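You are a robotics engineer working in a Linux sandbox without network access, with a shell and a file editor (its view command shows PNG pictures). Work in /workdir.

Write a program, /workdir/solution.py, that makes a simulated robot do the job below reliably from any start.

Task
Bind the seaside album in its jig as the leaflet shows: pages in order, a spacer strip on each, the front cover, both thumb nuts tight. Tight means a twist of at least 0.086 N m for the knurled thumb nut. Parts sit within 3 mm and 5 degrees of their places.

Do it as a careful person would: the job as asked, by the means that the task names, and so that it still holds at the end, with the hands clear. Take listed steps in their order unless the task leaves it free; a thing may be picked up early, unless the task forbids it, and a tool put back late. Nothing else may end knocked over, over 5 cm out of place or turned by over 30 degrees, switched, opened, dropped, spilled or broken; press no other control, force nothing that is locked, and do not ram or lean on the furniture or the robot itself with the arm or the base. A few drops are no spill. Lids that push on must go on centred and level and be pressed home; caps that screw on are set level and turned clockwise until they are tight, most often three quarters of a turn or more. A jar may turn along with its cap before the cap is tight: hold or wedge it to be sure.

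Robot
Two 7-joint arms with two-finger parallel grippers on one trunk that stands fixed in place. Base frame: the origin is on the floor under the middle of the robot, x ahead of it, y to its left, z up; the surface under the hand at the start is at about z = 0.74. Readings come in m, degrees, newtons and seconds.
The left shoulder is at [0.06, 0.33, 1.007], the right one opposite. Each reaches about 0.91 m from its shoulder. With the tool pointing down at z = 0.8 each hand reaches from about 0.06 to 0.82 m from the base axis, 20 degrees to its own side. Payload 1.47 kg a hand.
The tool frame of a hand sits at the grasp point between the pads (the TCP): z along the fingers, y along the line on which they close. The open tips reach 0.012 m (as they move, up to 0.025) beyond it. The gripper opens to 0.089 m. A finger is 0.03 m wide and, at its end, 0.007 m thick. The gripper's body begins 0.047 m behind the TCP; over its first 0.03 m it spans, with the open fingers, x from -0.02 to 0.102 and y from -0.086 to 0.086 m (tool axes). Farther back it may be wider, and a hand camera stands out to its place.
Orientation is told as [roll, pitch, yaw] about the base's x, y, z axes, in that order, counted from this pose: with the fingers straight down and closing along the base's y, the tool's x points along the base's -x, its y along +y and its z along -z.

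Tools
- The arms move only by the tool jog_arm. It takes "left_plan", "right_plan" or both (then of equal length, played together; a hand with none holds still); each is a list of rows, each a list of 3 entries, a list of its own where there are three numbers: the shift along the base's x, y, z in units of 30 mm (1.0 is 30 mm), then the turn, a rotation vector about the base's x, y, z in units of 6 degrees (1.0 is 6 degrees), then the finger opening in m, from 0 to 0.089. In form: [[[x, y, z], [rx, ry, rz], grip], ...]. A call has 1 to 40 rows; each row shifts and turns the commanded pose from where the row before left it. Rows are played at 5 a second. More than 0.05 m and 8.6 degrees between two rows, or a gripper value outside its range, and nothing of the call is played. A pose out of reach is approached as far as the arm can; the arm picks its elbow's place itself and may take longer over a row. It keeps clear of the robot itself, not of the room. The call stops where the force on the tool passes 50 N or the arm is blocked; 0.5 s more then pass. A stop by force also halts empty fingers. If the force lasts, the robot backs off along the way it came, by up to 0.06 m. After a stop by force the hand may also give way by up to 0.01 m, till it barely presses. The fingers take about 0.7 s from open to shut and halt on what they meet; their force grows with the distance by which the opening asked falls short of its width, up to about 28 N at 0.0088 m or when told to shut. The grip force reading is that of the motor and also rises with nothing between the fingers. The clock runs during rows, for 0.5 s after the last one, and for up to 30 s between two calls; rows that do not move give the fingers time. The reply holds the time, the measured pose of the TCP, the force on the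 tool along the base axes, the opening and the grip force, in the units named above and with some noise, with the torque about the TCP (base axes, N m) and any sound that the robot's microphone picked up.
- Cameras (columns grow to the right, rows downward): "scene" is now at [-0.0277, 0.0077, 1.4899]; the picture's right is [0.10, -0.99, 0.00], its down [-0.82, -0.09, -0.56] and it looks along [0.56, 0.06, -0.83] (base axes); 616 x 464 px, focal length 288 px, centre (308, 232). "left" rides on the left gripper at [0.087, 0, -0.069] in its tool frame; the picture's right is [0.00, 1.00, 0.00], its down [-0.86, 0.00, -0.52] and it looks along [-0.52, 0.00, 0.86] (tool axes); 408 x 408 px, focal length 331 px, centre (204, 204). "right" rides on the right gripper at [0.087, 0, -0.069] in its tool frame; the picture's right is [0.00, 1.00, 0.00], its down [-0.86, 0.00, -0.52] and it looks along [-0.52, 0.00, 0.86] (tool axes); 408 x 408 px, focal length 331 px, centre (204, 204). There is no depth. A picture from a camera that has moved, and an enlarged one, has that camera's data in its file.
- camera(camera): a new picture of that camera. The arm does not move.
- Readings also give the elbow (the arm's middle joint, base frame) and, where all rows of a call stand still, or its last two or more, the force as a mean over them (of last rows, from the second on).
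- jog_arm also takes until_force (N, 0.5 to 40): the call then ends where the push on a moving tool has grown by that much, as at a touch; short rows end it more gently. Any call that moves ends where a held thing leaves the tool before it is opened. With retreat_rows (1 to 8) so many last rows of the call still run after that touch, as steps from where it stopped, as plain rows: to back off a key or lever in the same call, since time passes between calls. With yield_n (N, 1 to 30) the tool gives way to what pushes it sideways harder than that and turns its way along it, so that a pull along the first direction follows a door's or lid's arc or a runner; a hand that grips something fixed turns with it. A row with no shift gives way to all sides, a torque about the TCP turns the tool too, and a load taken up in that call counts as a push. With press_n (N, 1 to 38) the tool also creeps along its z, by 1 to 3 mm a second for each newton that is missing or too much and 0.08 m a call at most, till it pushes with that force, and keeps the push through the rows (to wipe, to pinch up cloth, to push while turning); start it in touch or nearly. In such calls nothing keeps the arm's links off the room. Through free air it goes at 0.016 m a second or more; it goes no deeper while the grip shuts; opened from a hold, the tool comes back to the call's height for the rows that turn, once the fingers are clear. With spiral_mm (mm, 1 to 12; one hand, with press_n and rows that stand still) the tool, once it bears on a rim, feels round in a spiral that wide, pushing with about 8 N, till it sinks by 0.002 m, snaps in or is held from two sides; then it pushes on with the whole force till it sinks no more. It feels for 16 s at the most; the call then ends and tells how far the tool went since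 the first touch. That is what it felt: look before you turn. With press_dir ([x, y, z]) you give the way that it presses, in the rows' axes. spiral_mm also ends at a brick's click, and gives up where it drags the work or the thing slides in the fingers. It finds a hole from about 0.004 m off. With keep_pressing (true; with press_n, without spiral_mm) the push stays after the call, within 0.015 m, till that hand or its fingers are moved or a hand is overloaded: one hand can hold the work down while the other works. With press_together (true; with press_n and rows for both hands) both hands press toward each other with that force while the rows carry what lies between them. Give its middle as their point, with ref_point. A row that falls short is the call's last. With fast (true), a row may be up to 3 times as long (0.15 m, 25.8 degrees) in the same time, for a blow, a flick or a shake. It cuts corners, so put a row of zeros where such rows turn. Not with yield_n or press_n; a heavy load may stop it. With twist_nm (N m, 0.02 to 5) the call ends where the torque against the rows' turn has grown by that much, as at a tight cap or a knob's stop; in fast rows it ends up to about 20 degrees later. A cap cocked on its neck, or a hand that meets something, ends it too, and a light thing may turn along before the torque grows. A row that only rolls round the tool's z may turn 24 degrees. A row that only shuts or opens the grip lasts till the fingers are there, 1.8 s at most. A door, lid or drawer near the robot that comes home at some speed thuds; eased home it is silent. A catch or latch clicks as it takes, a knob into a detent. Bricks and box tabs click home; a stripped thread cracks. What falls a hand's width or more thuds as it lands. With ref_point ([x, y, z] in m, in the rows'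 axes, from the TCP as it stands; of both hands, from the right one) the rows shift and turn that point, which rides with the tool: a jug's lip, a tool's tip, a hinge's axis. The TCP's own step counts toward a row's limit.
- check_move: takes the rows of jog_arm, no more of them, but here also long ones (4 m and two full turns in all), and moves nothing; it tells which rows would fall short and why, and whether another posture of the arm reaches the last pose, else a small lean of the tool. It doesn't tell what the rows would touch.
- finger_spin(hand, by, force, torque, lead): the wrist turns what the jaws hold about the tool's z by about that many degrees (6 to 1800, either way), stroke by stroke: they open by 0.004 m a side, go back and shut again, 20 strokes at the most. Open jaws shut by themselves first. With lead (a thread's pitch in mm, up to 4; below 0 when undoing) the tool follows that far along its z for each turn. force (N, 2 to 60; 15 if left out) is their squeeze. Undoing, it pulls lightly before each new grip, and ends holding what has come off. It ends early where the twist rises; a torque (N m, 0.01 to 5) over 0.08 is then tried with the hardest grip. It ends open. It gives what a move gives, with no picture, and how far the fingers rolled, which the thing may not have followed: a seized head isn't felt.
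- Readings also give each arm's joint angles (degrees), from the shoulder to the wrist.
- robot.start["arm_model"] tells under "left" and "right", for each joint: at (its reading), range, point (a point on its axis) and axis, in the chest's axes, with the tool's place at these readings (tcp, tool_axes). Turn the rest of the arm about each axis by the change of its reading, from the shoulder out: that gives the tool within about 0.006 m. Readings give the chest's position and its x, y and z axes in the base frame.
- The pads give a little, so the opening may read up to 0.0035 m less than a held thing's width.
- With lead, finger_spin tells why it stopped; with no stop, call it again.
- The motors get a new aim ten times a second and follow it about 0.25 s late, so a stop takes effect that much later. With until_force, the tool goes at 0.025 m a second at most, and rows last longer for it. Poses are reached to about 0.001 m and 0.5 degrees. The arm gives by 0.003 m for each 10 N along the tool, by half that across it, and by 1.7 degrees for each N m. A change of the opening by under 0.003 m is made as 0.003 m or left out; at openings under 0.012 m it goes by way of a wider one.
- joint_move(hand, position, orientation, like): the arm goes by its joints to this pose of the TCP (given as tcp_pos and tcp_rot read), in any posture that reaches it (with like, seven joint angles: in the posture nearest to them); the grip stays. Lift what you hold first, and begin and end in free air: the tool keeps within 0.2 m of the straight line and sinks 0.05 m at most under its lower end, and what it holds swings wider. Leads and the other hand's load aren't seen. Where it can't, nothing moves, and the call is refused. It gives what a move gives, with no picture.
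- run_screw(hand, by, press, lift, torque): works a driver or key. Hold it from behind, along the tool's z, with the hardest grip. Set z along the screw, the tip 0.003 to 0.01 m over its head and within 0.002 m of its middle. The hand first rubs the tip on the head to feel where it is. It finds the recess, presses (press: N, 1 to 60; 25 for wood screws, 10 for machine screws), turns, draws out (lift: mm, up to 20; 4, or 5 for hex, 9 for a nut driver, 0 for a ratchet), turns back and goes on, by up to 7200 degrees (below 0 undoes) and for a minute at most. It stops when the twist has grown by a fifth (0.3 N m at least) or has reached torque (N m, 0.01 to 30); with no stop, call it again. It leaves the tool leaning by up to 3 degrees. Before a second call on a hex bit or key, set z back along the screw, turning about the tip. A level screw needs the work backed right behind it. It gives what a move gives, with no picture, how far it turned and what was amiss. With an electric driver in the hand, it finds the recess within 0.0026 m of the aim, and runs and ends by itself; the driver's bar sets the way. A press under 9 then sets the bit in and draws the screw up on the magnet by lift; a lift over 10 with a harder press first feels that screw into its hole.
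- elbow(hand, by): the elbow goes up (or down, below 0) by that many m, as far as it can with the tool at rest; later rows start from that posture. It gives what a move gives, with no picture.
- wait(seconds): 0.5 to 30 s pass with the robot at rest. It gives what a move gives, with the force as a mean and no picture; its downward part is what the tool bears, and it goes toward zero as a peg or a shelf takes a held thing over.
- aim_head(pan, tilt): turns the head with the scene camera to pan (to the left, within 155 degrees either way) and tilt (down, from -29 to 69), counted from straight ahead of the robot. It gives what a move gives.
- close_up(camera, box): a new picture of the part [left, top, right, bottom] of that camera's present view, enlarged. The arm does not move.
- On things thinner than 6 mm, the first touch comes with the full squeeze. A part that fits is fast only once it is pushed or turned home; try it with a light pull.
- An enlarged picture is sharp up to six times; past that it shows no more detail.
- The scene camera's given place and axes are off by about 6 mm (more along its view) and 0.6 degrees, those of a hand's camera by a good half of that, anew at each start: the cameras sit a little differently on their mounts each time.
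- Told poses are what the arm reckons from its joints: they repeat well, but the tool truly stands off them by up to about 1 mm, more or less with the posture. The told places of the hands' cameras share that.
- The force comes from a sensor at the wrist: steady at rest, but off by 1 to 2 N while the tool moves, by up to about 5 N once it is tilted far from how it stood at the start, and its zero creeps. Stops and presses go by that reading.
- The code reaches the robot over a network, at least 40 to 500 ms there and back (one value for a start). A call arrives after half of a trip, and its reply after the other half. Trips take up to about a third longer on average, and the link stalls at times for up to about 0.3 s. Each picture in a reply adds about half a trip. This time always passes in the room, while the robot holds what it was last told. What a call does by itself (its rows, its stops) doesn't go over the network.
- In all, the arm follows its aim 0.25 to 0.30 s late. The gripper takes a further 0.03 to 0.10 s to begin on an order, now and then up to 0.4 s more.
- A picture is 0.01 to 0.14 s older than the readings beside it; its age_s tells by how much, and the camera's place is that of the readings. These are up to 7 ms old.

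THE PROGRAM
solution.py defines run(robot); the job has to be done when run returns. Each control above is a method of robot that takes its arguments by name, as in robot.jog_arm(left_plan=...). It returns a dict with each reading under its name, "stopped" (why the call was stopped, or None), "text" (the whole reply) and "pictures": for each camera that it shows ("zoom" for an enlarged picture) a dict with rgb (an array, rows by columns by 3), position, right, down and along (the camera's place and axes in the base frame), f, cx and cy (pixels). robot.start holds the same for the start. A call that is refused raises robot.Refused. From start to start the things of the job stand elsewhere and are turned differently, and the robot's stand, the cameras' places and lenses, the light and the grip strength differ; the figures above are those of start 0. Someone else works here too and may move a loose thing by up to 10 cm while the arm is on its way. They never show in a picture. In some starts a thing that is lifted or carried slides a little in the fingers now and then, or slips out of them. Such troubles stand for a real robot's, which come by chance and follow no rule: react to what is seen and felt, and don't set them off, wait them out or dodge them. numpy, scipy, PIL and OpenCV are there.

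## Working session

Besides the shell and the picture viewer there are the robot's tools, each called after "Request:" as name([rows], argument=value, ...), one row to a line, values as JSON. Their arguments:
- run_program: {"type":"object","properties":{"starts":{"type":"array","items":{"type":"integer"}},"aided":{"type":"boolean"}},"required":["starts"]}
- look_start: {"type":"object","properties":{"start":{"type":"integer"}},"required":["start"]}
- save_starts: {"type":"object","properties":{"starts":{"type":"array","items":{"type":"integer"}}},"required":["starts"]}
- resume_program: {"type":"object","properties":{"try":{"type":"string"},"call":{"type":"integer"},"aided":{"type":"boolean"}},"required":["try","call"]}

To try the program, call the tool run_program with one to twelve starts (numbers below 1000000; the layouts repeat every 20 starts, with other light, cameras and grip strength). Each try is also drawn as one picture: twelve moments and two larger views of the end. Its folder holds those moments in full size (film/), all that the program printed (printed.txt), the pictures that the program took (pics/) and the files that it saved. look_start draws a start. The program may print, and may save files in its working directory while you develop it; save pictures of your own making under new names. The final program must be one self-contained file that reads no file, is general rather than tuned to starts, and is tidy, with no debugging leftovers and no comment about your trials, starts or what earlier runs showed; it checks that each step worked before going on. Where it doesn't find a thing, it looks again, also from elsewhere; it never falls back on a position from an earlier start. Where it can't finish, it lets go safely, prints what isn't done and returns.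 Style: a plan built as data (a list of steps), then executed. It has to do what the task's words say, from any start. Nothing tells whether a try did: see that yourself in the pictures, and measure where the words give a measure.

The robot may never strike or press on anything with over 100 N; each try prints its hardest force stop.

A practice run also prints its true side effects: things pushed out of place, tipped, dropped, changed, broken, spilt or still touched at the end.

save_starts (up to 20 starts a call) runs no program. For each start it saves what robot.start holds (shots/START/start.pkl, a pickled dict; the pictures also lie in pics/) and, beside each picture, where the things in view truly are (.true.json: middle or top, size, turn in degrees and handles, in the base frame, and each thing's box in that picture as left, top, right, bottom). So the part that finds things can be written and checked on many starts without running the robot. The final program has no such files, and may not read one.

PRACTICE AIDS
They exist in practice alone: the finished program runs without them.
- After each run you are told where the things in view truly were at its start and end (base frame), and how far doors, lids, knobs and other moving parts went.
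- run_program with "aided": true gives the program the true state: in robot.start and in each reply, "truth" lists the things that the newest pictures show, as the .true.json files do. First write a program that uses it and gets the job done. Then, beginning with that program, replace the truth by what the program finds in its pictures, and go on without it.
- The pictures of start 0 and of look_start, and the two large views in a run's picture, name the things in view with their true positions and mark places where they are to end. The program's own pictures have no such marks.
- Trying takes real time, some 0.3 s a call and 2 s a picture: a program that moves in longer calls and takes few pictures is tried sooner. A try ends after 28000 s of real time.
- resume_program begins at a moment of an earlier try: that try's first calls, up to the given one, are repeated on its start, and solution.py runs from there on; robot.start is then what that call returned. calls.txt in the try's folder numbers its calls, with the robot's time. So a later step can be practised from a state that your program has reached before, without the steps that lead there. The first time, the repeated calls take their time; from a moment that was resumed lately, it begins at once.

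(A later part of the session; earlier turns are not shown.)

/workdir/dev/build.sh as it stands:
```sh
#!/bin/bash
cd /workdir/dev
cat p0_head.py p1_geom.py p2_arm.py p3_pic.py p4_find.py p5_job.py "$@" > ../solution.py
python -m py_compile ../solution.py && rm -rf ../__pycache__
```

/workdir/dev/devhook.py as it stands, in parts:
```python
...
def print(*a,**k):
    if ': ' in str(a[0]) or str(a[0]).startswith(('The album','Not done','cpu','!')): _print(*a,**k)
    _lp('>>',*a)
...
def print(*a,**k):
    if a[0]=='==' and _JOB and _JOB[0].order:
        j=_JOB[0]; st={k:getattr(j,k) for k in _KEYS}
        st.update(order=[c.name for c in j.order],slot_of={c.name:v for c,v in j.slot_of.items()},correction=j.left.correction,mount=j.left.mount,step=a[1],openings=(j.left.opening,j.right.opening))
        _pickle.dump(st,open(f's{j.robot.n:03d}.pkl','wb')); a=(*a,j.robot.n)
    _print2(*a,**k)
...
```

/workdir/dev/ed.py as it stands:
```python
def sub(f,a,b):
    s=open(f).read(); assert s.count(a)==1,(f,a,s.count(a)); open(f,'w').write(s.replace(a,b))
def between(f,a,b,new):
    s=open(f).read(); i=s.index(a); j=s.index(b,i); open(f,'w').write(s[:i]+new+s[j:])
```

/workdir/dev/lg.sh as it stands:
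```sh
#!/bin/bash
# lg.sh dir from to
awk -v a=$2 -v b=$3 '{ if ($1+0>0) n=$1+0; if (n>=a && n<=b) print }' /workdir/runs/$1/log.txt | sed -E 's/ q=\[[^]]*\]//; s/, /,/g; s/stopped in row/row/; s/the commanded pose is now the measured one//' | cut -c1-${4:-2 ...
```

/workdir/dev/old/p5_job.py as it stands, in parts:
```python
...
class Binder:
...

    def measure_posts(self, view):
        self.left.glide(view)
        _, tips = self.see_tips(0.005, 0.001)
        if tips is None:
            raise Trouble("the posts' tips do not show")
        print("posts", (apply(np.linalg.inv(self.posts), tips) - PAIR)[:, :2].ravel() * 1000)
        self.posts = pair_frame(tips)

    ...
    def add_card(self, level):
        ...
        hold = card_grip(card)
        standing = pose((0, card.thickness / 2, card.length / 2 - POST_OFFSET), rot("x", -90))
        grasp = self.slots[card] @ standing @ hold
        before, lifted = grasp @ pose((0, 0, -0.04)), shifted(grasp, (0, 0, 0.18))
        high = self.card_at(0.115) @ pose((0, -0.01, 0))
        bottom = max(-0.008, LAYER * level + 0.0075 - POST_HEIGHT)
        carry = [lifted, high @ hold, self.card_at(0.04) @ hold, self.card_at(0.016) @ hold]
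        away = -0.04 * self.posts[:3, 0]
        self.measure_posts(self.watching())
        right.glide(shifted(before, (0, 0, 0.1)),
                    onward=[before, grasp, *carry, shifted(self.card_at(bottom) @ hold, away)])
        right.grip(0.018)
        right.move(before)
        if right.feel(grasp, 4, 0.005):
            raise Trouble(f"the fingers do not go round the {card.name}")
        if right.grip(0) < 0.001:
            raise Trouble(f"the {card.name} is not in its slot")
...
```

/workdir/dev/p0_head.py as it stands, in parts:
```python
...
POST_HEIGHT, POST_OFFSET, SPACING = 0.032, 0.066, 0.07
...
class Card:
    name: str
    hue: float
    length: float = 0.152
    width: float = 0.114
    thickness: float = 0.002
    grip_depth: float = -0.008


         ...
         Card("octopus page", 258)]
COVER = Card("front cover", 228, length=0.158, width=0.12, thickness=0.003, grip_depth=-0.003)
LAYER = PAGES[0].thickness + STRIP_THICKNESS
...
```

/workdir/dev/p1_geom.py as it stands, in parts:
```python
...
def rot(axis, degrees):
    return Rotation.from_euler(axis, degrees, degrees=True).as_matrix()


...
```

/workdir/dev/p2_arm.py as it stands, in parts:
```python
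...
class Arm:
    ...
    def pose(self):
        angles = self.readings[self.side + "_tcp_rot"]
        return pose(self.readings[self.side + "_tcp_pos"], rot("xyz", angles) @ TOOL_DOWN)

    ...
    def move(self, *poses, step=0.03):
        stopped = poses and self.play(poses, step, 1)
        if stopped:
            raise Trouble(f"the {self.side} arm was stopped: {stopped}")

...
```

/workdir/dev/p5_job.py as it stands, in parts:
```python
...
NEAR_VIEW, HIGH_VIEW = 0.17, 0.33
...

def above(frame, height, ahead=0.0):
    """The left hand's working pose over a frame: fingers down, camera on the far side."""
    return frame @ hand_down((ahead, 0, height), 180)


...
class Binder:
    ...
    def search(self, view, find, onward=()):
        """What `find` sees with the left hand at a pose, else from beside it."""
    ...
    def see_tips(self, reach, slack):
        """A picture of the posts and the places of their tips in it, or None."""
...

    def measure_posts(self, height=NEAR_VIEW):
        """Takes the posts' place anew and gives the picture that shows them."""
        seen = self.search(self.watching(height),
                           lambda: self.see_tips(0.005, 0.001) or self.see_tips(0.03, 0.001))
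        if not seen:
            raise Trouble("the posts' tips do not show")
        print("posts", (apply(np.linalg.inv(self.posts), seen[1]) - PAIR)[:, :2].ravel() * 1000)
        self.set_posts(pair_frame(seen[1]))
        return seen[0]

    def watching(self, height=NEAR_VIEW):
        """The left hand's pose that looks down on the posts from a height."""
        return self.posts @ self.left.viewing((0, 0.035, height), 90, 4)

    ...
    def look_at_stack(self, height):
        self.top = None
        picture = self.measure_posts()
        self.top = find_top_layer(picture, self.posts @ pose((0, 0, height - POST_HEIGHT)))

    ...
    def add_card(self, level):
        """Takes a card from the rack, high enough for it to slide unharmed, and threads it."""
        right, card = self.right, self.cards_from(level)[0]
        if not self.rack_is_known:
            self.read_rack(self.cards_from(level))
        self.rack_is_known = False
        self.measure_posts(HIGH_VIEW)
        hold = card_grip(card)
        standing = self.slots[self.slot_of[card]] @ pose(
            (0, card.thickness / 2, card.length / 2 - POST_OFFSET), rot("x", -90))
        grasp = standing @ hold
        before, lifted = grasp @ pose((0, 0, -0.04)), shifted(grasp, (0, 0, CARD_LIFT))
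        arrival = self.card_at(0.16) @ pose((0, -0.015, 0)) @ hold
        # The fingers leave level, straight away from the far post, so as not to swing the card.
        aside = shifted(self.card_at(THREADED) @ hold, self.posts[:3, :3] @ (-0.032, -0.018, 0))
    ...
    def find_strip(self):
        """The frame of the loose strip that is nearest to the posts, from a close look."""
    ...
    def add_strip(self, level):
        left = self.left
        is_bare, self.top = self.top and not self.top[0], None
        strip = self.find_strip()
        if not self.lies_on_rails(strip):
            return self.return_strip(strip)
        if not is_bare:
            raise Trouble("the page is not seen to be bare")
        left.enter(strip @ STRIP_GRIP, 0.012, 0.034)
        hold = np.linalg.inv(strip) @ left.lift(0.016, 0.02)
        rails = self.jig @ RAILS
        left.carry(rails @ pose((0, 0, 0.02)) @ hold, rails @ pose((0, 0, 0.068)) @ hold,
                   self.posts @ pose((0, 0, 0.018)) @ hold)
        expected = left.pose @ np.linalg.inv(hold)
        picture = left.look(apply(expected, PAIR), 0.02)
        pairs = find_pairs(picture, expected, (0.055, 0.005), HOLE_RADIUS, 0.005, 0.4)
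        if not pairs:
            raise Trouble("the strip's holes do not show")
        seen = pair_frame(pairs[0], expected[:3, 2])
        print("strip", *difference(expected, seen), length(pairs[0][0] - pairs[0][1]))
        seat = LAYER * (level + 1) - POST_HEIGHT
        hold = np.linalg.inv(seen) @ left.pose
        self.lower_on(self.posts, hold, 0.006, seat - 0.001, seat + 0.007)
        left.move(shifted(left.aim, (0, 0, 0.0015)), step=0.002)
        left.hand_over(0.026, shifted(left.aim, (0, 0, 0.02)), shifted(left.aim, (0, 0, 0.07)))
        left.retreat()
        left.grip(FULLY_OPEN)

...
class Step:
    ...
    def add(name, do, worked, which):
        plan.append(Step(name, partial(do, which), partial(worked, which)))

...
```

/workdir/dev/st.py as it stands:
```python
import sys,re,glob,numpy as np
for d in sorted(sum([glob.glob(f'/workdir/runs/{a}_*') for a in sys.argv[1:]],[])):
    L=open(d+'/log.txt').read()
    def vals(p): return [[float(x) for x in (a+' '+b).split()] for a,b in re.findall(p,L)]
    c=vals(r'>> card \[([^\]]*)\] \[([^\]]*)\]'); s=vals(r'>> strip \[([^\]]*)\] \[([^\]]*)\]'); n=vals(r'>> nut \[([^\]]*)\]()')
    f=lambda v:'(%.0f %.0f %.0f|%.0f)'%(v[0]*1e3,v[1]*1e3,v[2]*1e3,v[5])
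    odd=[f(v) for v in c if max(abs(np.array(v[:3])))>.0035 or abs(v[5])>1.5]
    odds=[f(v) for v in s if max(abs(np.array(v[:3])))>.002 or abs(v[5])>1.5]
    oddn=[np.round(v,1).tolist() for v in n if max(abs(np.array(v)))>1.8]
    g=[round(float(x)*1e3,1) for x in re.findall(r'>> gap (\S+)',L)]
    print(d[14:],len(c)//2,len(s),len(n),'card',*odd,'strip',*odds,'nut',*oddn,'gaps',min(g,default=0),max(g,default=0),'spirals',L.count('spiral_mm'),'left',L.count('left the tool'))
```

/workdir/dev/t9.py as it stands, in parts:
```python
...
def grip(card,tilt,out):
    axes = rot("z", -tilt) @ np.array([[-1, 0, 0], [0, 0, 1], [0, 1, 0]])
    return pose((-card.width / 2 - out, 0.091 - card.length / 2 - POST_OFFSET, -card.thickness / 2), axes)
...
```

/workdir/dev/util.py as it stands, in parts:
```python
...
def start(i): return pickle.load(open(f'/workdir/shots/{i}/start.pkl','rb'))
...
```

```bash
cd /workdir/dev; python st.py 038; grep -n '^>> ==\|>> card\|anew\|left the tool\|gap\|rubb' ../runs/038_start4003/log.txt | cut -c1-160
```

```text
038_start4003 4 1 0 card (4 -1 2|-0) strip nut gaps -5.0 -2.9 spirals 1 left 0
3:>> == page 4 2
16:>> card [ 0.004  -0.0007  0.0018] [-0.0002 -0.0908 -0.3942] to posts [ 0.0042 -0.0149  0.1652] [-12.9715  -0.0111  -0.353 ]
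19:>> card [-0.0006  0.0009 -0.0003] [0.0001 0.0255 0.1117] to posts [-0.0002 -0.0001  0.0394] [-12.8405   0.0419  -0.1245]
23:>> card [-0.0001  0.0001 -0.0001] [0.     0.0026 0.0115] to posts [-0.0003  0.0002  0.0158] [-12.8926   0.1749  -0.1068]
26:>> card [-0.0001 -0.      0.0001] [0.0001 0.0089 0.039 ] to posts [ 0.0006 -0.0004  0.0075] [-12.8925   0.1794  -0.067 ]
38:>> == seating page 4 29
46:>> gap -0.0029000000000000137
47:>> == strip 4 36
79:>> == seating strip 4 62
87:>> gap -0.0029000000000000137
88:>> == the front cover 69
101:>> card [ 0.0032 -0.0001  0.0009] [ 0.0015 -0.0754 -0.3276] to posts [ 0.0027 -0.014   0.1649] [-12.9585  -0.2516   0.0754]
104:>> card [-0.      0.0003 -0.0007] [ 0.0008 -0.0295 -0.1279] to posts [-0.0002 -0.0002  0.0396] [-12.9974  -0.3581  -0.0656]
108:>> card [ 0.0003 -0.0002 -0.0011] [-0.0002  0.0087  0.038 ] to posts [ 0.0003 -0.0002  0.0152] [-12.9583  -0.262   -0.0165]
111:>> card [-0.0002  0.0001  0.0008] [ 0.0003 -0.0142 -0.0617] to posts [-0.0009  0.      0.0097] [-12.9582  -0.2692  -0.0796]
121:>> == seating the front cover 94
126:>> ! rubbing 0.0041999999999999815
131:>> gap -0.0050000000000000044
```

View /workdir/runs/038_start4003/film.png

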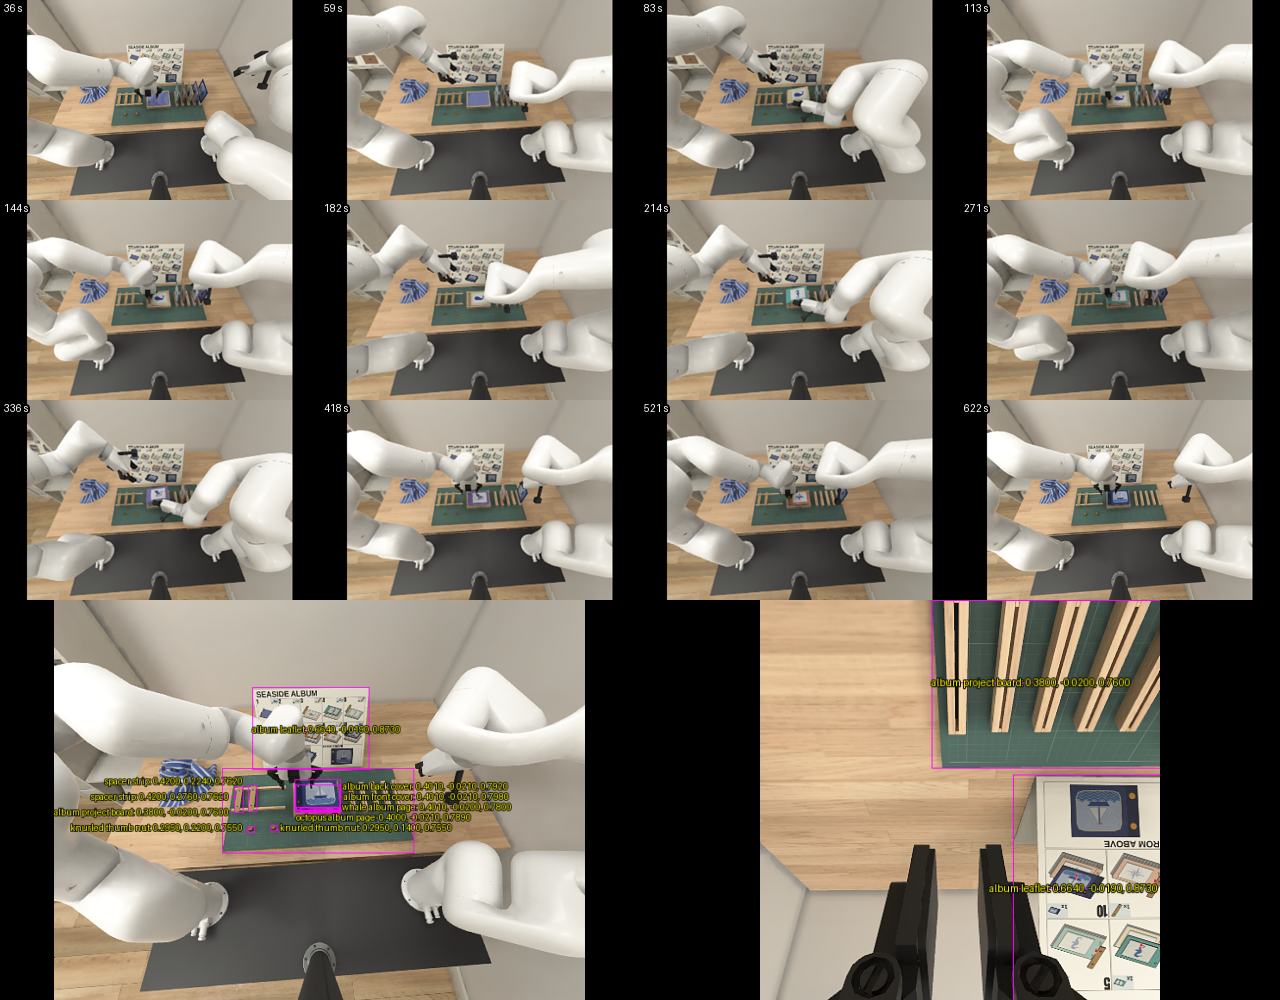

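```bash
cd /workdir/dev; ls ../runs/038_start4003 | head -50 | tr '\n' ' '; echo; sed -n '1,4p;238,248p' ../runs/036_start4003/calls.txt | cut -c1-200; echo; sed -n '1,3p;238,246p' ../runs/038_start4003/calls.txt | cut -c1-200;  ./lg.sh 036_start4003 240 243 200; grep 'strip at' ../runs/038_start4003/log.txt ../runs/036_start4003/log.txt
```

```text
calls.txt film film.png log.txt p001.json p001.png p002.json p002.png p004.json p004.png p013.json p013.png p015.json p015.png p018.json p018.png p020.json p020.png p029.json p029.png p039.json p039.png p041.json p041.png p051.json p051.png p062.json p062.png p071.json p071.png p080.json p080.png p082.json p082.png p085.json p085.png p087.json p087.png p094.json p094.png pics printed.txt s002.pkl s029.pkl s036.pkl s062.pkl s069.pkl s094.pkl solution.py 
1 0.1 s camera
2 2.1 s joint_move
3 5.8 s joint_move
4 6.0 s camera
238 423.3 s jog_arm
239 429.0 s jog_arm
240 430.4 s jog_arm
241 432.2 s jog_arm
242 433.2 s jog_arm
243 436.5 s jog_arm
244 436.7 s close_up
245 438.6 s jog_arm
246 439.7 s jog_arm
247 441.4 s jog_arm
248 445.0 s jog_arm

1 0.1 s camera
2 2.1 s joint_move
3 5.8 s joint_move
238 421.3 s jog_arm
239 427.6 s jog_arm
240 429.1 s jog_arm
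241 430.8 s jog_arm
242 431.9 s jog_arm
243 432.1 s camera
244 432.4 s camera
245 435.9 s jog_arm
246 436.0 s close_up
240 jog_a l t=430.4 p=[0.3979,0.047,0.8708] r=[0.1,-0.1,-179.9] F=[-0.7,0.0,-0.3] T=[0.0,-0.1,0.0] w=0.0 g=20.9   
241 jog_a l t=432.2 p=[0.3979,0.0469,0.8707] r=[0.1,-0.1,-179.9] F=[-0.6,0.0,-0.4] T=[0.0,-0.09,0.0] w=0.0876 g=0.0   
242 jog_a l t=433.2 p=[0.3991,0.0469,0.8707] r=[0.1,-0.1,-179.9] F=[-0.7,-0.2,-0.4] T=[0.03,-0.11,0.0] w=0.0876 g=0.0   
>> gap -0.000500000000000056
>> == page 4 242
243 jog_a l t=436.5 p=[0.3986,0.1132,1.0329] r=[-0.4,35.0,89.9] F=[-0.2,-0.2,-0.6] T=[-0.02,-0.02,0.01] w=0.0876 g=0.0   
../runs/038_start4003/log.txt:>> strip at [0.419  0.1712 0.7639] [0.4191 0.1718 0.764 ] -0.10269892234675093
../runs/036_start4003/log.txt:>> strip at [0.4191 0.1195 0.7639] [0.4191 0.1198 0.7641] -0.07941111955309417
../runs/036_start4003/log.txt:>> strip at [0.419  0.1715 0.7638] [0.4191 0.172  0.7642] -0.07810120616583256
../runs/036_start4003/log.txt:>> strip at [0.4193 0.2234 0.7638] [0.4194 0.224  0.7643] -0.07278898025657211
../runs/036_start4003/log.txt:>> strip at [0.4194 0.2754 0.7642] [0.4193 0.276  0.7641] -0.08202963980787645
```

```bash
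cd /workdir/dev; cat > h_depth.py <<'E'

_D={'whale page':-.0065,'seahorse page':-.005,'octopus page':-.004,'compass page':-.003,'front cover':-.003}
_cg=card_grip
def card_grip(card):
    g=_cg(card); g[0,3]=_D[card.name]-card.width/2
    if card is not COVER: g[2,3]+=.0015
    return g
_lift=Arm.lift
def _l2(s,opening,height):
    r=_lift(s,opening,height)
    if s.side=='right': print('! width',s.width)
    return r
Arm.lift=_l2
LAST='seating the front cover'
E
./build.sh devhook.py h_depth.py
```

```text
(no output)
```

Request:
run_program(starts=[4005,4003,3007])

```text
start 4005: the program ran to its end; ended at 666 s after 340 calls; force stops 0; side effects: none; picture: runs/039_start4005/film.png
truly, at the start (base frame, m): whale album page middle [0.4, -0.24, 0.825], turned 90.0 degrees; spacer strip middle [0.42, 0.12, 0.762], turned -90.0 degrees; seahorse album page middle [0.4, -0.152, 0.825], turned 90.0 degrees; spacer strip middle [0.42, 0.172, 0.762], turned -90.0 degrees; octopus album page middle [0.4, -0.284, 0.825], turned 90.0 degrees; spacer strip middle [0.42, 0.224, 0.762], turned -90.0 degrees; compass album page middle [0.4, -0.196, 0.825], turned 90.0 degrees; spacer strip middle [0.42, 0.276, 0.762], turned -90.0 degrees; album front cover middle [0.4, -0.331, 0.828], turned -3.0 degrees; knurled thumb nut middle [0.295, 0.14, 0.755], turned 90.0 degrees; knurled thumb nut middle [0.294, 0.212, 0.755], turned -166.0 degrees; album back cover middle [0.4, -0.02, 0.792], turned -90.0 degrees; album leaflet middle [0.659, -0.06, 0.873], turned -88.0 degrees; album project board middle [0.38, -0.02, 0.76], turned -90.0 degrees
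truly, at the end (base frame, m): whale album page middle [0.4, -0.019, 0.78], turned -91.0 degrees; spacer strip middle [0.4, 0.047, 0.781], turned -91.0 degrees; seahorse album page middle [0.399, -0.019, 0.785], turned -90.0 degrees; spacer strip middle [0.401, 0.047, 0.786], turned -90.0 degrees; octopus album page middle [0.4, -0.019, 0.79], turned -91.0 degrees; spacer strip middle [0.401, 0.046, 0.796], turned -90.0 degrees; album front cover middle [0.401, -0.02, 0.798], turned -90.0 degrees; knurled thumb nut middle [0.295, 0.14, 0.755], turned 90.0 degrees; knurled thumb nut middle [0.294, 0.212, 0.755], turned -166.0 degrees; album back cover middle [0.401, -0.019, 0.792], turned -90.0 degrees; album project board middle [0.38, -0.02, 0.76], turned -90.0 degrees; album leaflet middle [0.659, -0.06, 0.873], turned -88.0 degrees
! width 0.0048
! rubbing 0.017100000000000004
! width 0.0044
! width 0.0044
! width 0.0044
! width 0.0028
! rubbing 0.0028000000000000247
The album is bound; its nuts bore twists of 0.000 and 0.000 N m.
cpu 16.4

start 4003: the program ran to its end; ended at 648 s after 342 calls; force stops 0; side effects: none; picture: runs/039_start4003/film.png
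truly, at the start (base frame, m): whale album page middle [0.4, -0.24, 0.825], turned 90.0 degrees; spacer strip middle [0.42, 0.12, 0.762], turned -90.0 degrees; seahorse album page middle [0.4, -0.152, 0.825], turned 90.0 degrees; spacer strip middle [0.42, 0.172, 0.762], turned -90.0 degrees; octopus album page middle [0.4, -0.284, 0.825], turned 90.0 degrees; spacer strip middle [0.42, 0.224, 0.762], turned -90.0 degrees; compass album page middle [0.4, -0.196, 0.825], turned 90.0 degrees; spacer strip middle [0.42, 0.276, 0.762], turned -90.0 degrees; album front cover middle [0.4, -0.331, 0.828], turned -3.0 degrees; knurled thumb nut middle [0.295, 0.14, 0.755], turned 90.0 degrees; knurled thumb nut middle [0.295, 0.22, 0.755], turned 90.0 degrees; album back cover middle [0.4, -0.02, 0.792], turned -90.0 degrees; album project board middle [0.38, -0.02, 0.76], turned -90.0 degrees; album leaflet middle [0.664, -0.019, 0.873], turned -91.0 degrees
truly, at the end (base frame, m): whale album page middle [0.399, -0.02, 0.78], turned -90.0 degrees; spacer strip middle [0.4, 0.046, 0.781], turned -90.0 degrees; seahorse album page middle [0.4, -0.019, 0.785], turned -90.0 degrees; octopus album page middle [0.399, -0.019, 0.79], turned -91.0 degrees; spacer strip middle [0.401, 0.048, 0.791], turned -90.0 degrees; spacer strip middle [0.401, 0.047, 0.796], turned -90.0 degrees; album front cover middle [0.4, -0.019, 0.798], turned -90.0 degrees; knurled thumb nut middle [0.295, 0.14, 0.755], turned 90.0 degrees; knurled thumb nut middle [0.295, 0.22, 0.755], turned 90.0 degrees; album back cover middle [0.4, -0.019, 0.792], turned -90.0 degrees; album project board middle [0.38, -0.02, 0.76], turned -90.0 degrees; album leaflet middle [0.664, -0.019, 0.873], turned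 -91.0 degrees
! width 0.002
! width 0.0024
! width 0.0044
! width 0.0048
! width 0.0028
! rubbing 0.0030000000000000027
The album is bound; its nuts bore twists of 0.000 and 0.000 N m.
cpu 18.5

start 3007: the program ran to its end; ended at 670 s after 340 calls; force stops 0; side effects: none; picture: runs/039_start3007/film.png
truly, at the start (base frame, m): whale album page middle [0.4, -0.19, 0.825], turned 90.0 degrees; spacer strip middle [0.42, 0.17, 0.762], turned -90.0 degrees; seahorse album page middle [0.4, -0.102, 0.825], turned 90.0 degrees; spacer strip middle [0.42, 0.222, 0.762], turned -90.0 degrees; octopus album page middle [0.4, -0.234, 0.825], turned 90.0 degrees; spacer strip middle [0.42, 0.274, 0.762], turned -90.0 degrees; compass album page middle [0.4, -0.146, 0.825], turned 90.0 degrees; spacer strip middle [0.42, 0.326, 0.762], turned -90.0 degrees; album front cover middle [0.4, -0.281, 0.828], turned -3.0 degrees; knurled thumb nut middle [0.295, 0.19, 0.755], turned 90.0 degrees; knurled thumb nut middle [0.294, 0.28, 0.755], turned 75.0 degrees; album back cover middle [0.4, 0.03, 0.792], turned -90.0 degrees; album project board middle [0.38, 0.03, 0.76], turned -90.0 degrees; album leaflet middle [0.658, 0.047, 0.873], turned -91.0 degrees
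truly, at the end (base frame, m): whale album page middle [0.4, 0.03, 0.78], turned -91.0 degrees; spacer strip middle [0.401, 0.096, 0.781], turned -90.0 degrees; seahorse album page middle [0.4, 0.03, 0.785], turned -91.0 degrees; spacer strip middle [0.401, 0.096, 0.786], turned -90.0 degrees; octopus album page middle [0.401, 0.03, 0.79], turned -90.0 degrees; spacer strip middle [0.401, 0.096, 0.796], turned -90.0 degrees; album front cover middle [0.401, 0.03, 0.798], turned -90.0 degrees; knurled thumb nut middle [0.295, 0.19, 0.755], turned 90.0 degrees; knurled thumb nut middle [0.294, 0.28, 0.755], turned 75.0 degrees; album back cover middle [0.401, 0.03, 0.792], turned -90.0 degrees; album project board middle [0.38, 0.03, 0.76], turned -90.0 degrees; album leaflet middle [0.658, 0.047, 0.873], turned -91.0 degrees
! width 0.0019
! width 0.0047
! width 0.0047
! width 0.0047
! rubbing 0.006299999999999972
! width 0.0028
! rubbing 0.0021999999999999797
The album is bound; its nuts bore twists of 0.000 and 0.000 N m.
cpu 17.2
```

```bash
cd /workdir/dev; python st.py 039; for d in ../runs/039_*; do echo $d; grep '^>> == page\|^>> == the front\|>> card ' $d/log.txt | python -c "
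import sys,re
out=[]
for l in sys.stdin:
    if '==' in l: out.append('\n  '+l[6:13]); continue
    m=re.findall(r'\[([^\]]*)\]',l)
    if len(m)<2: continue
    v=[float(x) for x in (m[0]+' '+m[1]).split()]
    out.append('(%.1f %.1f %.1f|%.1f)'%(v[0]*1e3,v[1]*1e3,v[2]*1e3,v[5]))
print(*out)"; done
```

```text
039_start3007 10 4 0 card (-2 5 -1|3) (-1 2 -2|3) strip (-0 2 0|-1) nut gaps -1.6 -0.2 spirals 7 left 0
039_start4003 10 4 0 card (4 -1 4|-1) strip nut gaps -0.8 0.2 spirals 6 left 0
039_start4005 10 4 0 card strip nut gaps -0.9 -0.4 spirals 6 left 0
../runs/039_start3007

  page 1  (2.3 0.3 1.1|-0.6) (1.0 -0.2 0.3|0.0) (-1.6 4.9 -1.3|2.7) (0.0 0.0 -0.5|0.0) 
  page 2  (0.3 0.6 -2.1|-0.6) (0.6 -0.3 -0.2|-0.2) (0.6 -0.0 -0.6|-0.1) (-0.1 -0.1 0.5|0.0) 
  page 3  (1.0 0.6 -1.9|-0.1) (1.3 -0.3 0.2|-0.2) (-0.2 -0.2 -0.6|-0.0) (0.3 -0.0 0.0|0.0) 
  page 4  (-0.9 2.4 -2.0|2.7) (0.9 -0.6 -0.1|-0.2) (0.0 0.0 -0.3|-0.1) (0.5 -0.0 0.3|-0.0) 
  the fro (2.5 0.1 -2.6|-0.3) (0.4 -0.3 0.5|-0.0) (0.6 0.1 -1.0|0.1) (-0.1 -0.2 0.8|-0.1)
../runs/039_start4003

  page 1  (3.9 -1.4 3.5|-0.5) (-0.4 0.9 0.3|0.0) (-0.2 0.3 -1.1|0.1) (-0.2 0.2 0.8|-0.0) 
  page 2  (2.5 -0.3 2.1|-0.0) (-0.0 0.5 0.0|-0.3) (-0.5 0.5 -0.6|0.1) (0.4 -0.3 0.3|-0.0) 
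  page 3  (2.4 -0.2 0.6|0.1) (-0.1 0.6 -0.2|-0.2) (-0.0 -0.3 -0.9|-0.1) (0.0 0.1 0.1|0.0) 
  page 4  (2.1 0.4 1.0|0.2) (0.2 0.4 0.0|-0.3) (-0.0 0.1 -0.4|0.0) (-0.2 0.0 0.4|0.0) 
  the fro (2.7 1.4 1.1|0.0) (-0.3 -0.0 -0.9|0.0) (0.0 -0.1 -0.9|0.0) (0.1 0.2 1.0|-0.1)
../runs/039_start4005

  page 1  (-0.5 0.8 -0.5|-0.6) (0.7 0.0 0.3|-0.1) (0.1 0.2 -0.4|0.1) (-0.2 -0.2 0.2|0.0) 
  page 2  (0.5 1.7 0.2|-0.0) (1.3 -0.1 0.1|-0.0) (0.4 0.0 -0.6|0.0) (-0.0 -0.1 0.5|0.0) 
  page 3  (1.6 1.6 0.3|-0.2) (1.1 -0.2 0.0|-0.0) (0.2 -0.0 -0.6|0.0) (0.0 -0.1 0.1|0.0) 
  page 4  (2.7 1.4 0.4|-0.3) (0.8 0.1 -0.2|0.1) (0.2 -0.3 -0.2|-0.1) (0.1 0.2 0.1|0.0) 
  the fro (0.8 1.1 -0.5|0.2) (1.1 0.0 -0.7|0.1) (0.3 -0.1 -1.0|-0.0) (0.3 -0.0 0.7|-0.0)
```

```bash
cd /workdir/dev; for d in ../runs/039_* ../runs/036_start4005 ../runs/036_start4009; do echo $d; grep '^>> ==\|>> lowered\|spiral_mm\|rubbing' $d/log.txt | python -c "
import sys,re
out=[]
for l in sys.stdin:
    if '==' in l:
        if 'seating' not in l and ('strip' in l or 'nut' in l): out.append('|'+l[6:13])
        continue
    if 'spiral' in l: out.append('S'); continue
    if 'rubb' in l: out.append('RUB'); continue
    v=[float(x) for x in re.findall(r'\[([^\]]*)\]',l)[0].split()]
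    out.append('(%.1f %.1f %.1f)'%(v[0]*1e3,v[1]*1e3,v[2]*1e3))
print(*out)"; done; ./lg.sh 039_start4005 47 66 200
```

```text
../runs/039_start3007
|strip 1 (0.0 -0.6 0.8) S (-0.8 -0.3 -9.6) S (0.2 2.1 -24.2) |strip 2 (-0.4 -0.8 1.2) S (-0.7 -0.5 -6.3) S (-0.7 0.4 -18.7) |strip 3 (0.9 -0.5 1.3) S (1.6 0.6 -13.5) |strip 4 (0.2 -0.6 -6.2) RUB S RUB S
../runs/039_start4003
|strip 1 (-0.6 0.2 -4.6) S (2.5 0.3 -5.4) S (1.2 0.1 -23.6) |strip 2 (-0.3 -0.0 -17.8) |strip 3 (-0.3 -0.6 2.8) S (-0.7 -0.1 -4.6) S (1.5 2.4 -13.3) |strip 4 (-0.4 -0.2 -4.9) S (1.3 1.6 -8.3) RUB S
../runs/039_start4005
RUB S |strip 1 (-0.2 0.2 1.7) S (0.2 1.2 -23.5) |strip 2 (0.3 0.3 1.4) S (-0.0 1.0 -6.7) S (0.6 1.3 -17.2) |strip 3 (0.1 -0.6 -5.7) S (-0.4 0.5 -14.6) |strip 4 (-0.0 -0.1 -8.7) RUB S
../runs/036_start4005
|strip 1 (0.6 0.4 -22.4) |strip 2 (0.0 -0.2 -18.5) |strip 3 (0.9 0.3 -6.3) S (-1.6 0.1 -13.3) |strip 4 (0.5 -0.5 -6.1) RUB S |screwin (0.4 -0.2 8.4) |screwin (-0.4 0.2 8.5) |tighten |tighten
../runs/036_start4009
RUB S |strip 1 (0.6 -0.1 3.4) S (0.1 1.4 -3.6) S (0.7 0.2 -22.1) |strip 2 (-0.1 -0.5 -4.1) S (-1.2 1.6 -17.4) |strip 3 (-0.6 0.0 -12.9) |strip 4 (0.4 -0.8 -7.4) RUB S |screwin (0.2 -0.0 11.2) S (-1.0 -0.1 7.9) |screwin (0.0 -0.3 8.6) |tighten |tighten
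47 jog_a r t=87.1 p=[0.3381,-0.0042,0.8384] r=[78.2,-5.2,-23.2] F=[-0.6,1.2,0.0] T=[-0.05,-0.03,-0.11] w=0.0048 g=25.9   
48 jog_a r t=88.3 p=[0.339,-0.0043,0.8383] r=[78.2,-5.2,-23.2] F=[-0.7,1.2,0.0] T=[-0.05,-0.03,-0.12] w=0.0048 g=26.5   
49 close_up left [142,129,259,246]
>> card [ 0.0001  0.0002 -0.0004] [-0.0001  0.0212  0.0927] to posts [ 0.0007 -0.      0.0157] [-12.8799  -0.0766  -0.1747]
50 jog_a r t=90.2 p=[0.3383,-0.0043,0.8311] r=[78.2,-5.2,-23.2] F=[-0.7,1.1,0.2] T=[-0.08,-0.02,-0.11] w=0.0048 g=26.7   
51 close_up left [144,132,258,246]
>> card [-0.0002 -0.0002  0.0002] [-0.      0.0037  0.0162] to posts [-0.0001 -0.0002  0.0086] [-12.8799  -0.0747  -0.1582]
52 jog_a r t=91.9 p=[0.3385,-0.0045,0.8279] r=[78.2,-5.2,-23.2] F=[-0.7,1.1,0.0] T=[-0.06,-0.03,-0.12] w=0.0048 g=25.4   
53 jog_a r t=93.1 p=[0.3385,-0.0046,0.8279] r=[78.2,-5.2,-23.2] F=[-0.6,1.2,0.0] T=[-0.06,-0.03,-0.11] w=0.0048 g=25.7   
54 jog_a r t=94.3 p=[0.3388,-0.0033,0.8279] r=[78.2,-5.2,-23.2] F=[-0.7,1.1,0.1] T=[-0.05,-0.03,-0.12] w=0.0048 g=25.9   
55 jog_a r t=98.1 p=[0.3389,-0.0048,0.8146] r=[78.2,-5.2,-23.2] F=[-0.7,1.0,0.0] T=[-0.03,-0.04,-0.12] w=0.0048 g=26.4 {'until_force': 3}  
56 jog_a r t=99.4 p=[0.3389,-0.0048,0.8146] r=[78.2,-5.2,-23.2] F=[-0.7,1.1,-0.1] T=[-0.03,-0.06,-0.11] w=0.0148 g=0.4   
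57 jog_a r t=101.8 p=[0.3066,-0.0215,0.8139] r=[78.2,-5.2,-23.7] F=[-0.6,1.1,0.2] T=[-0.03,-0.07,-0.11] w=0.0148 g=0.1   
58 jog_a r t=105.7 p=[0.3364,-0.2406,0.991] r=[0.1,-24.2,-0.3] F=[-0.6,-0.1,0.3] T=[0.03,-0.07,0.02] w=0.0148 g=0.1   
59 jog_a l t=107.9 p=[0.4016,0.112,0.8739] r=[0.0,35.5,90.0] F=[-0.2,0.0,0.3] T=[0.02,-0.04,0.01] w=0.088 g=0.1   
60 close_up left [108,61,293,246]
>> posts [-1.5437 -0.2562 -1.5526 -0.3205]
>> top [167.0153 150.1833 115.5554] [170.1419 153.1577 118.8476] 0.00892939 (array(40.1333,dtype=float32),array(0.3015,dtype=float32))
>> == seating page 1 60
61 joint l t=110.8 p=[0.1569,-0.0245,0.8649] r=[-31.9,16.2,53.8] F=[-0.3,-0.1,0.0] T=[0.03,-0.06,0.03] w=0.088 g=0.0 dq=2   
62 joint l t=113.3 p=[0.4,0.0459,0.8699] r=[0.0,0.1,179.6] F=[0.1,-0.5,0.1] T=[0.08,0.0,0.0] w=0.088 g=0.0 dq=2   
63 jog_a l t=115.1 p=[0.4,0.0462,0.87] r=[0.1,0.1,179.7] F=[-0.2,0.0,0.2] T=[0.01,-0.04,-0.01] w=0.0 g=22.7   
64 jog_a l t=116.5 p=[0.4003,0.0465,0.8394] r=[0.0,-0.1,179.8] F=[-0.2,0.0,0.0] T=[0.0,-0.04,0.0] w=0.0 g=21.6   
65 jog_a l t=121.5 p=[0.4006,0.0466,0.8216] r=[0.0,-0.1,179.8] F=[-0.2,0.0,0.3] T=[0.01,-0.04,0.0] w=0.0 g=23.1 {'until_force': 3} STOP row 21 (left hand): touch 
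>> ! rubbing 0.017100000000000004
66 jog_a l t=140.4 p=[0.4041,0.0479,0.8041] r=[-0.2,-0.1,-179.4] F=[-2.9,1.7,6.9] T=[0.08,-0.05,0.0] w=0.0 g=22.1 {'press_n': 5,'spiral_mm': 3}  ['the left tool went since the first touch: [0.0029,0.0
```

```bash
cd /workdir/dev; python - <<'E'
from ed import *
sub('p0_head.py','''    grip_depth: float = -0.008
''','''    photo_thickness: float = 0.003
''')
sub('p0_head.py','grip_depth=-0.003)','photo_thickness=0)')
between('p5_job.py','def card_grip','def above','''def card_grip(card):
    """The tool's pose in a card's frame: the pads reach in from its side, as deep as they can."""
    axes = rot("z", -24) @ np.array([[-1, 0, 0], [0, 0, 1], [0, 1, 0]])
    along = 0.091 - card.length / 2 - POST_OFFSET
    return pose((-card.width / 2 - 0.004, along, (card.photo_thickness - card.thickness) / 2), axes)


''')
sub('p5_job.py','''    def measure_posts(self, height=NEAR_VIEW):
        """Takes the posts' place anew and gives the picture that shows them."""
        seen = self.search(self.watching(height),
                           lambda: self.see_tips(0.005, 0.001) or self.see_tips(0.03, 0.001))
''','''    def measure_posts(self, view):
        """Takes the posts' place anew and gives the picture that shows them."""
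        seen = self.search(view, lambda: self.see_tips(0.005, 0.001) or self.see_tips(0.03, 0.001))
''')
sub('p5_job.py','self.measure_posts()','self.measure_posts(self.watching())')
sub('p5_job.py','self.measure_posts(HIGH_VIEW)','self.measure_posts(self.watching(HIGH_VIEW))')
sub('p5_job.py','''        strip = self.find_strip()
        if not self.lies_on''','''        self.measure_posts(above(self.posts, 0.04, -0.02))
        strip = self.find_strip()
        if not self.lies_on''')
E
cat > h_last.py <<'E'

LAST='seating the front cover'
E
cat > low.py <<'E'
import sys,re,glob
for d in sorted(sum([glob.glob(f'/workdir/runs/{a}_*') for a in sys.argv[1:]],[])):
    out=[];st=False
    for l in open(d+'/log.txt'):
        if l.startswith('>> =='):
            st=l.startswith('>> == strip')
            if st or l.startswith('>> == screw'): out.append('|')
            first=True
        elif 'spiral_mm' in l: out.append('S')
        elif 'rubbing' in l: out.append('RUB')
        elif l.startswith('>> posts') and st and first:
            v=[float(x) for x in re.findall(r'\[([^\]]*)\]',l)[0].split()]; out.append('p[%.1f %.1f %.1f %.1f]'%tuple(v)); first=False
        elif l.startswith('>> lowered'):
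            v=[float(x) for x in re.findall(r'\[([^\]]*)\]',l)[0].split()]; out.append('(%.1f %.1f %.0f)'%(v[0]*1e3,v[1]*1e3,v[2]*1e3))
    print(d[14:],*out)
E
./build.sh devhook.py h_last.py
```

```text
(no output)
```

Request:
run_program(starts=[4005,4003,3007])

```text
start 4005: the program ran to its end; ended at 653 s after 351 calls; force stops 0; side effects: none; picture: runs/040_start4005/film.png
truly, at the start (base frame, m): whale album page middle [0.4, -0.24, 0.825], turned 90.0 degrees; spacer strip middle [0.42, 0.12, 0.762], turned -90.0 degrees; seahorse album page middle [0.4, -0.152, 0.825], turned 90.0 degrees; spacer strip middle [0.42, 0.172, 0.762], turned -90.0 degrees; octopus album page middle [0.4, -0.284, 0.825], turned 90.0 degrees; spacer strip middle [0.42, 0.224, 0.762], turned -90.0 degrees; compass album page middle [0.4, -0.196, 0.825], turned 90.0 degrees; spacer strip middle [0.42, 0.276, 0.762], turned -90.0 degrees; album front cover middle [0.4, -0.331, 0.828], turned -3.0 degrees; knurled thumb nut middle [0.295, 0.14, 0.755], turned 90.0 degrees; knurled thumb nut middle [0.294, 0.212, 0.755], turned -166.0 degrees; album back cover middle [0.4, -0.02, 0.792], turned -90.0 degrees; album leaflet middle [0.659, -0.06, 0.873], turned -88.0 degrees; album project board middle [0.38, -0.02, 0.76], turned -90.0 degrees
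truly, at the end (base frame, m): whale album page middle [0.398, -0.02, 0.78], turned -91.0 degrees; spacer strip middle [0.401, 0.047, 0.781], turned -90.0 degrees; seahorse album page middle [0.399, -0.019, 0.785], turned -90.0 degrees; spacer strip middle [0.4, 0.047, 0.786], turned -90.0 degrees; octopus album page middle [0.399, -0.02, 0.79], turned -90.0 degrees; spacer strip middle [0.4, 0.046, 0.791], turned -90.0 degrees; spacer strip middle [0.4, 0.046, 0.796], turned -90.0 degrees; album front cover middle [0.399, -0.02, 0.798], turned -90.0 degrees; knurled thumb nut middle [0.295, 0.14, 0.755], turned 90.0 degrees; knurled thumb nut middle [0.294, 0.212, 0.755], turned -166.0 degrees; album back cover middle [0.4, -0.019, 0.792], turned -90.0 degrees; album project board middle [0.38, -0.02, 0.76], turned -90.0 degrees; album leaflet middle [0.659, -0.06, 0.873], turned -88.0 degrees
! rubbing 0.0029000000000000137
The album is bound; its nuts bore twists of 0.000 and 0.000 N m.
cpu 16.6

start 4003: the program ran to its end; ended at 640 s after 350 calls; force stops 0; side effects: none; picture: runs/040_start4003/film.png
truly, at the start (base frame, m): whale album page middle [0.4, -0.24, 0.825], turned 90.0 degrees; spacer strip middle [0.42, 0.12, 0.762], turned -90.0 degrees; seahorse album page middle [0.4, -0.152, 0.825], turned 90.0 degrees; spacer strip middle [0.42, 0.172, 0.762], turned -90.0 degrees; octopus album page middle [0.4, -0.284, 0.825], turned 90.0 degrees; spacer strip middle [0.42, 0.224, 0.762], turned -90.0 degrees; compass album page middle [0.4, -0.196, 0.825], turned 90.0 degrees; spacer strip middle [0.42, 0.276, 0.762], turned -90.0 degrees; album front cover middle [0.4, -0.331, 0.828], turned -3.0 degrees; knurled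 thumb nut middle [0.295, 0.14, 0.755], turned 90.0 degrees; knurled thumb nut middle [0.295, 0.22, 0.755], turned 90.0 degrees; album back cover middle [0.4, -0.02, 0.792], turned -90.0 degrees; album project board middle [0.38, -0.02, 0.76], turned -90.0 degrees; album leaflet middle [0.664, -0.019, 0.873], turned -91.0 degrees
truly, at the end (base frame, m): seahorse album page middle [0.4, -0.019, 0.785], turned -90.0 degrees; spacer strip middle [0.4, 0.047, 0.786], turned -90.0 degrees; octopus album page middle [0.4, -0.019, 0.79], turned -90.0 degrees; spacer strip middle [0.401, 0.047, 0.796], turned -90.0 degrees; album front cover middle [0.401, -0.019, 0.798], turned -90.0 degrees; knurled thumb nut middle [0.295, 0.14, 0.755], turned 90.0 degrees; knurled thumb nut middle [0.295, 0.22, 0.755], turned 90.0 degrees; album back cover middle [0.4, -0.02, 0.792], turned -90.0 degrees; album project board middle [0.38, -0.02, 0.76], turned -90.0 degrees; album leaflet middle [0.664, -0.019, 0.873], turned -91.0 degrees
! rubbing 0.020499999999999963
! rubbing 0.0027000000000000357
The album is bound; its nuts bore twists of 0.000 and 0.000 N m.
cpu 15.7

start 3007: the program ran to its end; ended at 654 s after 345 calls; force stops 0; side effects: none; picture: runs/040_start3007/film.png
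truly, at the start (base frame, m): whale album page middle [0.4, -0.19, 0.825], turned 90.0 degrees; spacer strip middle [0.42, 0.17, 0.762], turned -90.0 degrees; seahorse album page middle [0.4, -0.102, 0.825], turned 90.0 degrees; spacer strip middle [0.42, 0.222, 0.762], turned -90.0 degrees; octopus album page middle [0.4, -0.234, 0.825], turned 90.0 degrees; spacer strip middle [0.42, 0.274, 0.762], turned -90.0 degrees; compass album page middle [0.4, -0.146, 0.825], turned 90.0 degrees; spacer strip middle [0.42, 0.326, 0.762], turned -90.0 degrees; album front cover middle [0.4, -0.281, 0.828], turned -3.0 degrees; knurled thumb nut middle [0.295, 0.19, 0.755], turned 90.0 degrees; knurled thumb nut middle [0.294, 0.28, 0.755], turned 75.0 degrees; album back cover middle [0.4, 0.03, 0.792], turned -90.0 degrees; album project board middle [0.38, 0.03, 0.76], turned -90.0 degrees; album leaflet middle [0.658, 0.047, 0.873], turned -91.0 degrees
truly, at the end (base frame, m): whale album page middle [0.4, 0.031, 0.78], turned -91.0 degrees; spacer strip middle [0.401, 0.096, 0.781], turned -89.0 degrees; seahorse album page middle [0.4, 0.031, 0.785], turned -91.0 degrees; spacer strip middle [0.401, 0.096, 0.786], turned -91.0 degrees; octopus album page middle [0.4, 0.03, 0.79], turned -91.0 degrees; spacer strip middle [0.401, 0.096, 0.796], turned -90.0 degrees; album front cover middle [0.401, 0.03, 0.798], turned -90.0 degrees; knurled thumb nut middle [0.295, 0.19, 0.755], turned 90.0 degrees; knurled thumb nut middle [0.294, 0.28, 0.755], turned 75.0 degrees; album back cover middle [0.401, 0.031, 0.792], turned -90.0 degrees; album project board middle [0.38, 0.03, 0.76], turned -90.0 degrees; album leaflet middle [0.658, 0.047, 0.873], turned -91.0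 degrees
! rubbing 0.0022999999999999687
The album is bound; its nuts bore twists of 0.000 and 0.000 N m.
cpu 15.1
```

```bash
cd /workdir/dev; python st.py 040; python low.py 040
```

```text
040_start3007 10 4 0 card strip nut gaps -1.4 -0.1 spirals 4 left 0
040_start4003 10 4 0 card (-0 2 1|2) (4 1 2|-0) strip nut gaps -0.9 0.0 spirals 6 left 0
040_start4005 10 4 0 card strip nut gaps -0.9 -0.2 spirals 3 left 0
040_start3007 | p[1.1 0.3 0.3 0.2] (0.6 0.1 2) S (-0.2 0.5 -8) S (1.1 1.2 -23) | p[1.1 0.3 0.3 0.2] (0.4 -0.6 -6) S (-0.6 0.3 -18) | p[1.1 -0.0 0.5 -0.1] (0.6 -0.1 -14) | p[1.2 0.1 0.3 0.1] (0.0 -0.2 -10) RUB S
040_start4003 RUB S | p[1.3 0.5 0.9 0.1] (-0.2 0.9 -6) S (-1.6 -1.3 -23) | p[0.4 -0.2 0.0 0.0] (0.3 -0.1 3) S (0.4 2.1 -18) | p[0.2 -0.0 -0.1 0.2] (0.5 -0.3 -13) | p[0.1 -0.2 -0.2 0.1] (-0.5 -0.3 5) S (0.3 1.5 -3) S (0.5 1.4 -8) RUB S
040_start4005 | p[1.6 0.5 0.7 0.3] (-0.1 0.7 -23) | p[0.7 0.1 0.0 -0.0] (0.3 0.1 1) S (-0.0 0.5 -19) | p[0.5 0.1 0.0 0.0] (-0.1 -0.3 -14) | p[0.8 0.3 0.1 0.3] (-0.4 0.1 1) S (-0.6 0.0 -10) RUB S
```

```bash
cd /workdir/dev; python - <<'E'
from ed import *
sub('p5_job.py','''    def measure_posts(self, view):
        """Takes the posts' place anew and gives the picture that shows them."""
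        seen = self.search(view, lambda: self.see_tips(0.005, 0.001) or self.see_tips(0.03, 0.001))
''','''    def measure_posts(self, height=NEAR_VIEW):
        """Takes the posts' place anew and gives the picture that shows them."""
        seen = self.search(self.watching(height),
                           lambda: self.see_tips(0.005, 0.001) or self.see_tips(0.03, 0.001))
''')
sub('p5_job.py','''        self.measure_posts(above(self.posts, 0.04, -0.02))
''','')
sub('p5_job.py','self.measure_posts(self.watching())','self.measure_posts()')
sub('p5_job.py','self.measure_posts(self.watching(HIGH_VIEW))','self.measure_posts(HIGH_VIEW)')
E
cat > h_dropstrip.py <<'E'

_carry=Arm.carry; _done=set(); _step=['']
_p3=print
def print(*a,**k):
    if a[0]=='==': _step[0]=a[1]
    _p3(*a,**k)
def _c2(s,*poses):
    if s.side=='left' and _step[0].startswith('strip') and _step[0] not in _done and len(poses)==3:
        _done.add(_step[0]); k=int(_step[0][-1])-1
        seed=int(abs(s.robot.start['left_tcp_pos'][0])*1e4)
        f=float(np.random.default_rng(seed).permutation(FRACS)[k])
        _carry(s,*poses[:2])
        mid=pose(poses[1][:3,3]*(1-f)+poses[2][:3,3]*f,poses[2][:3,:3])
        s.move(mid); o=s.opening; s.grip(.03); s.grip(o)
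        print('! dropped',_step[0],'at y',round(140-74*f))
        poses=poses[2:]
    _carry(s,*poses)
Arm.carry=_c2
FRACS=[.1,.35,.55,.75,.95]
LAST='seating strip 4'
E
./build.sh devhook.py h_dropstrip.py
```

```text
(no output)
```

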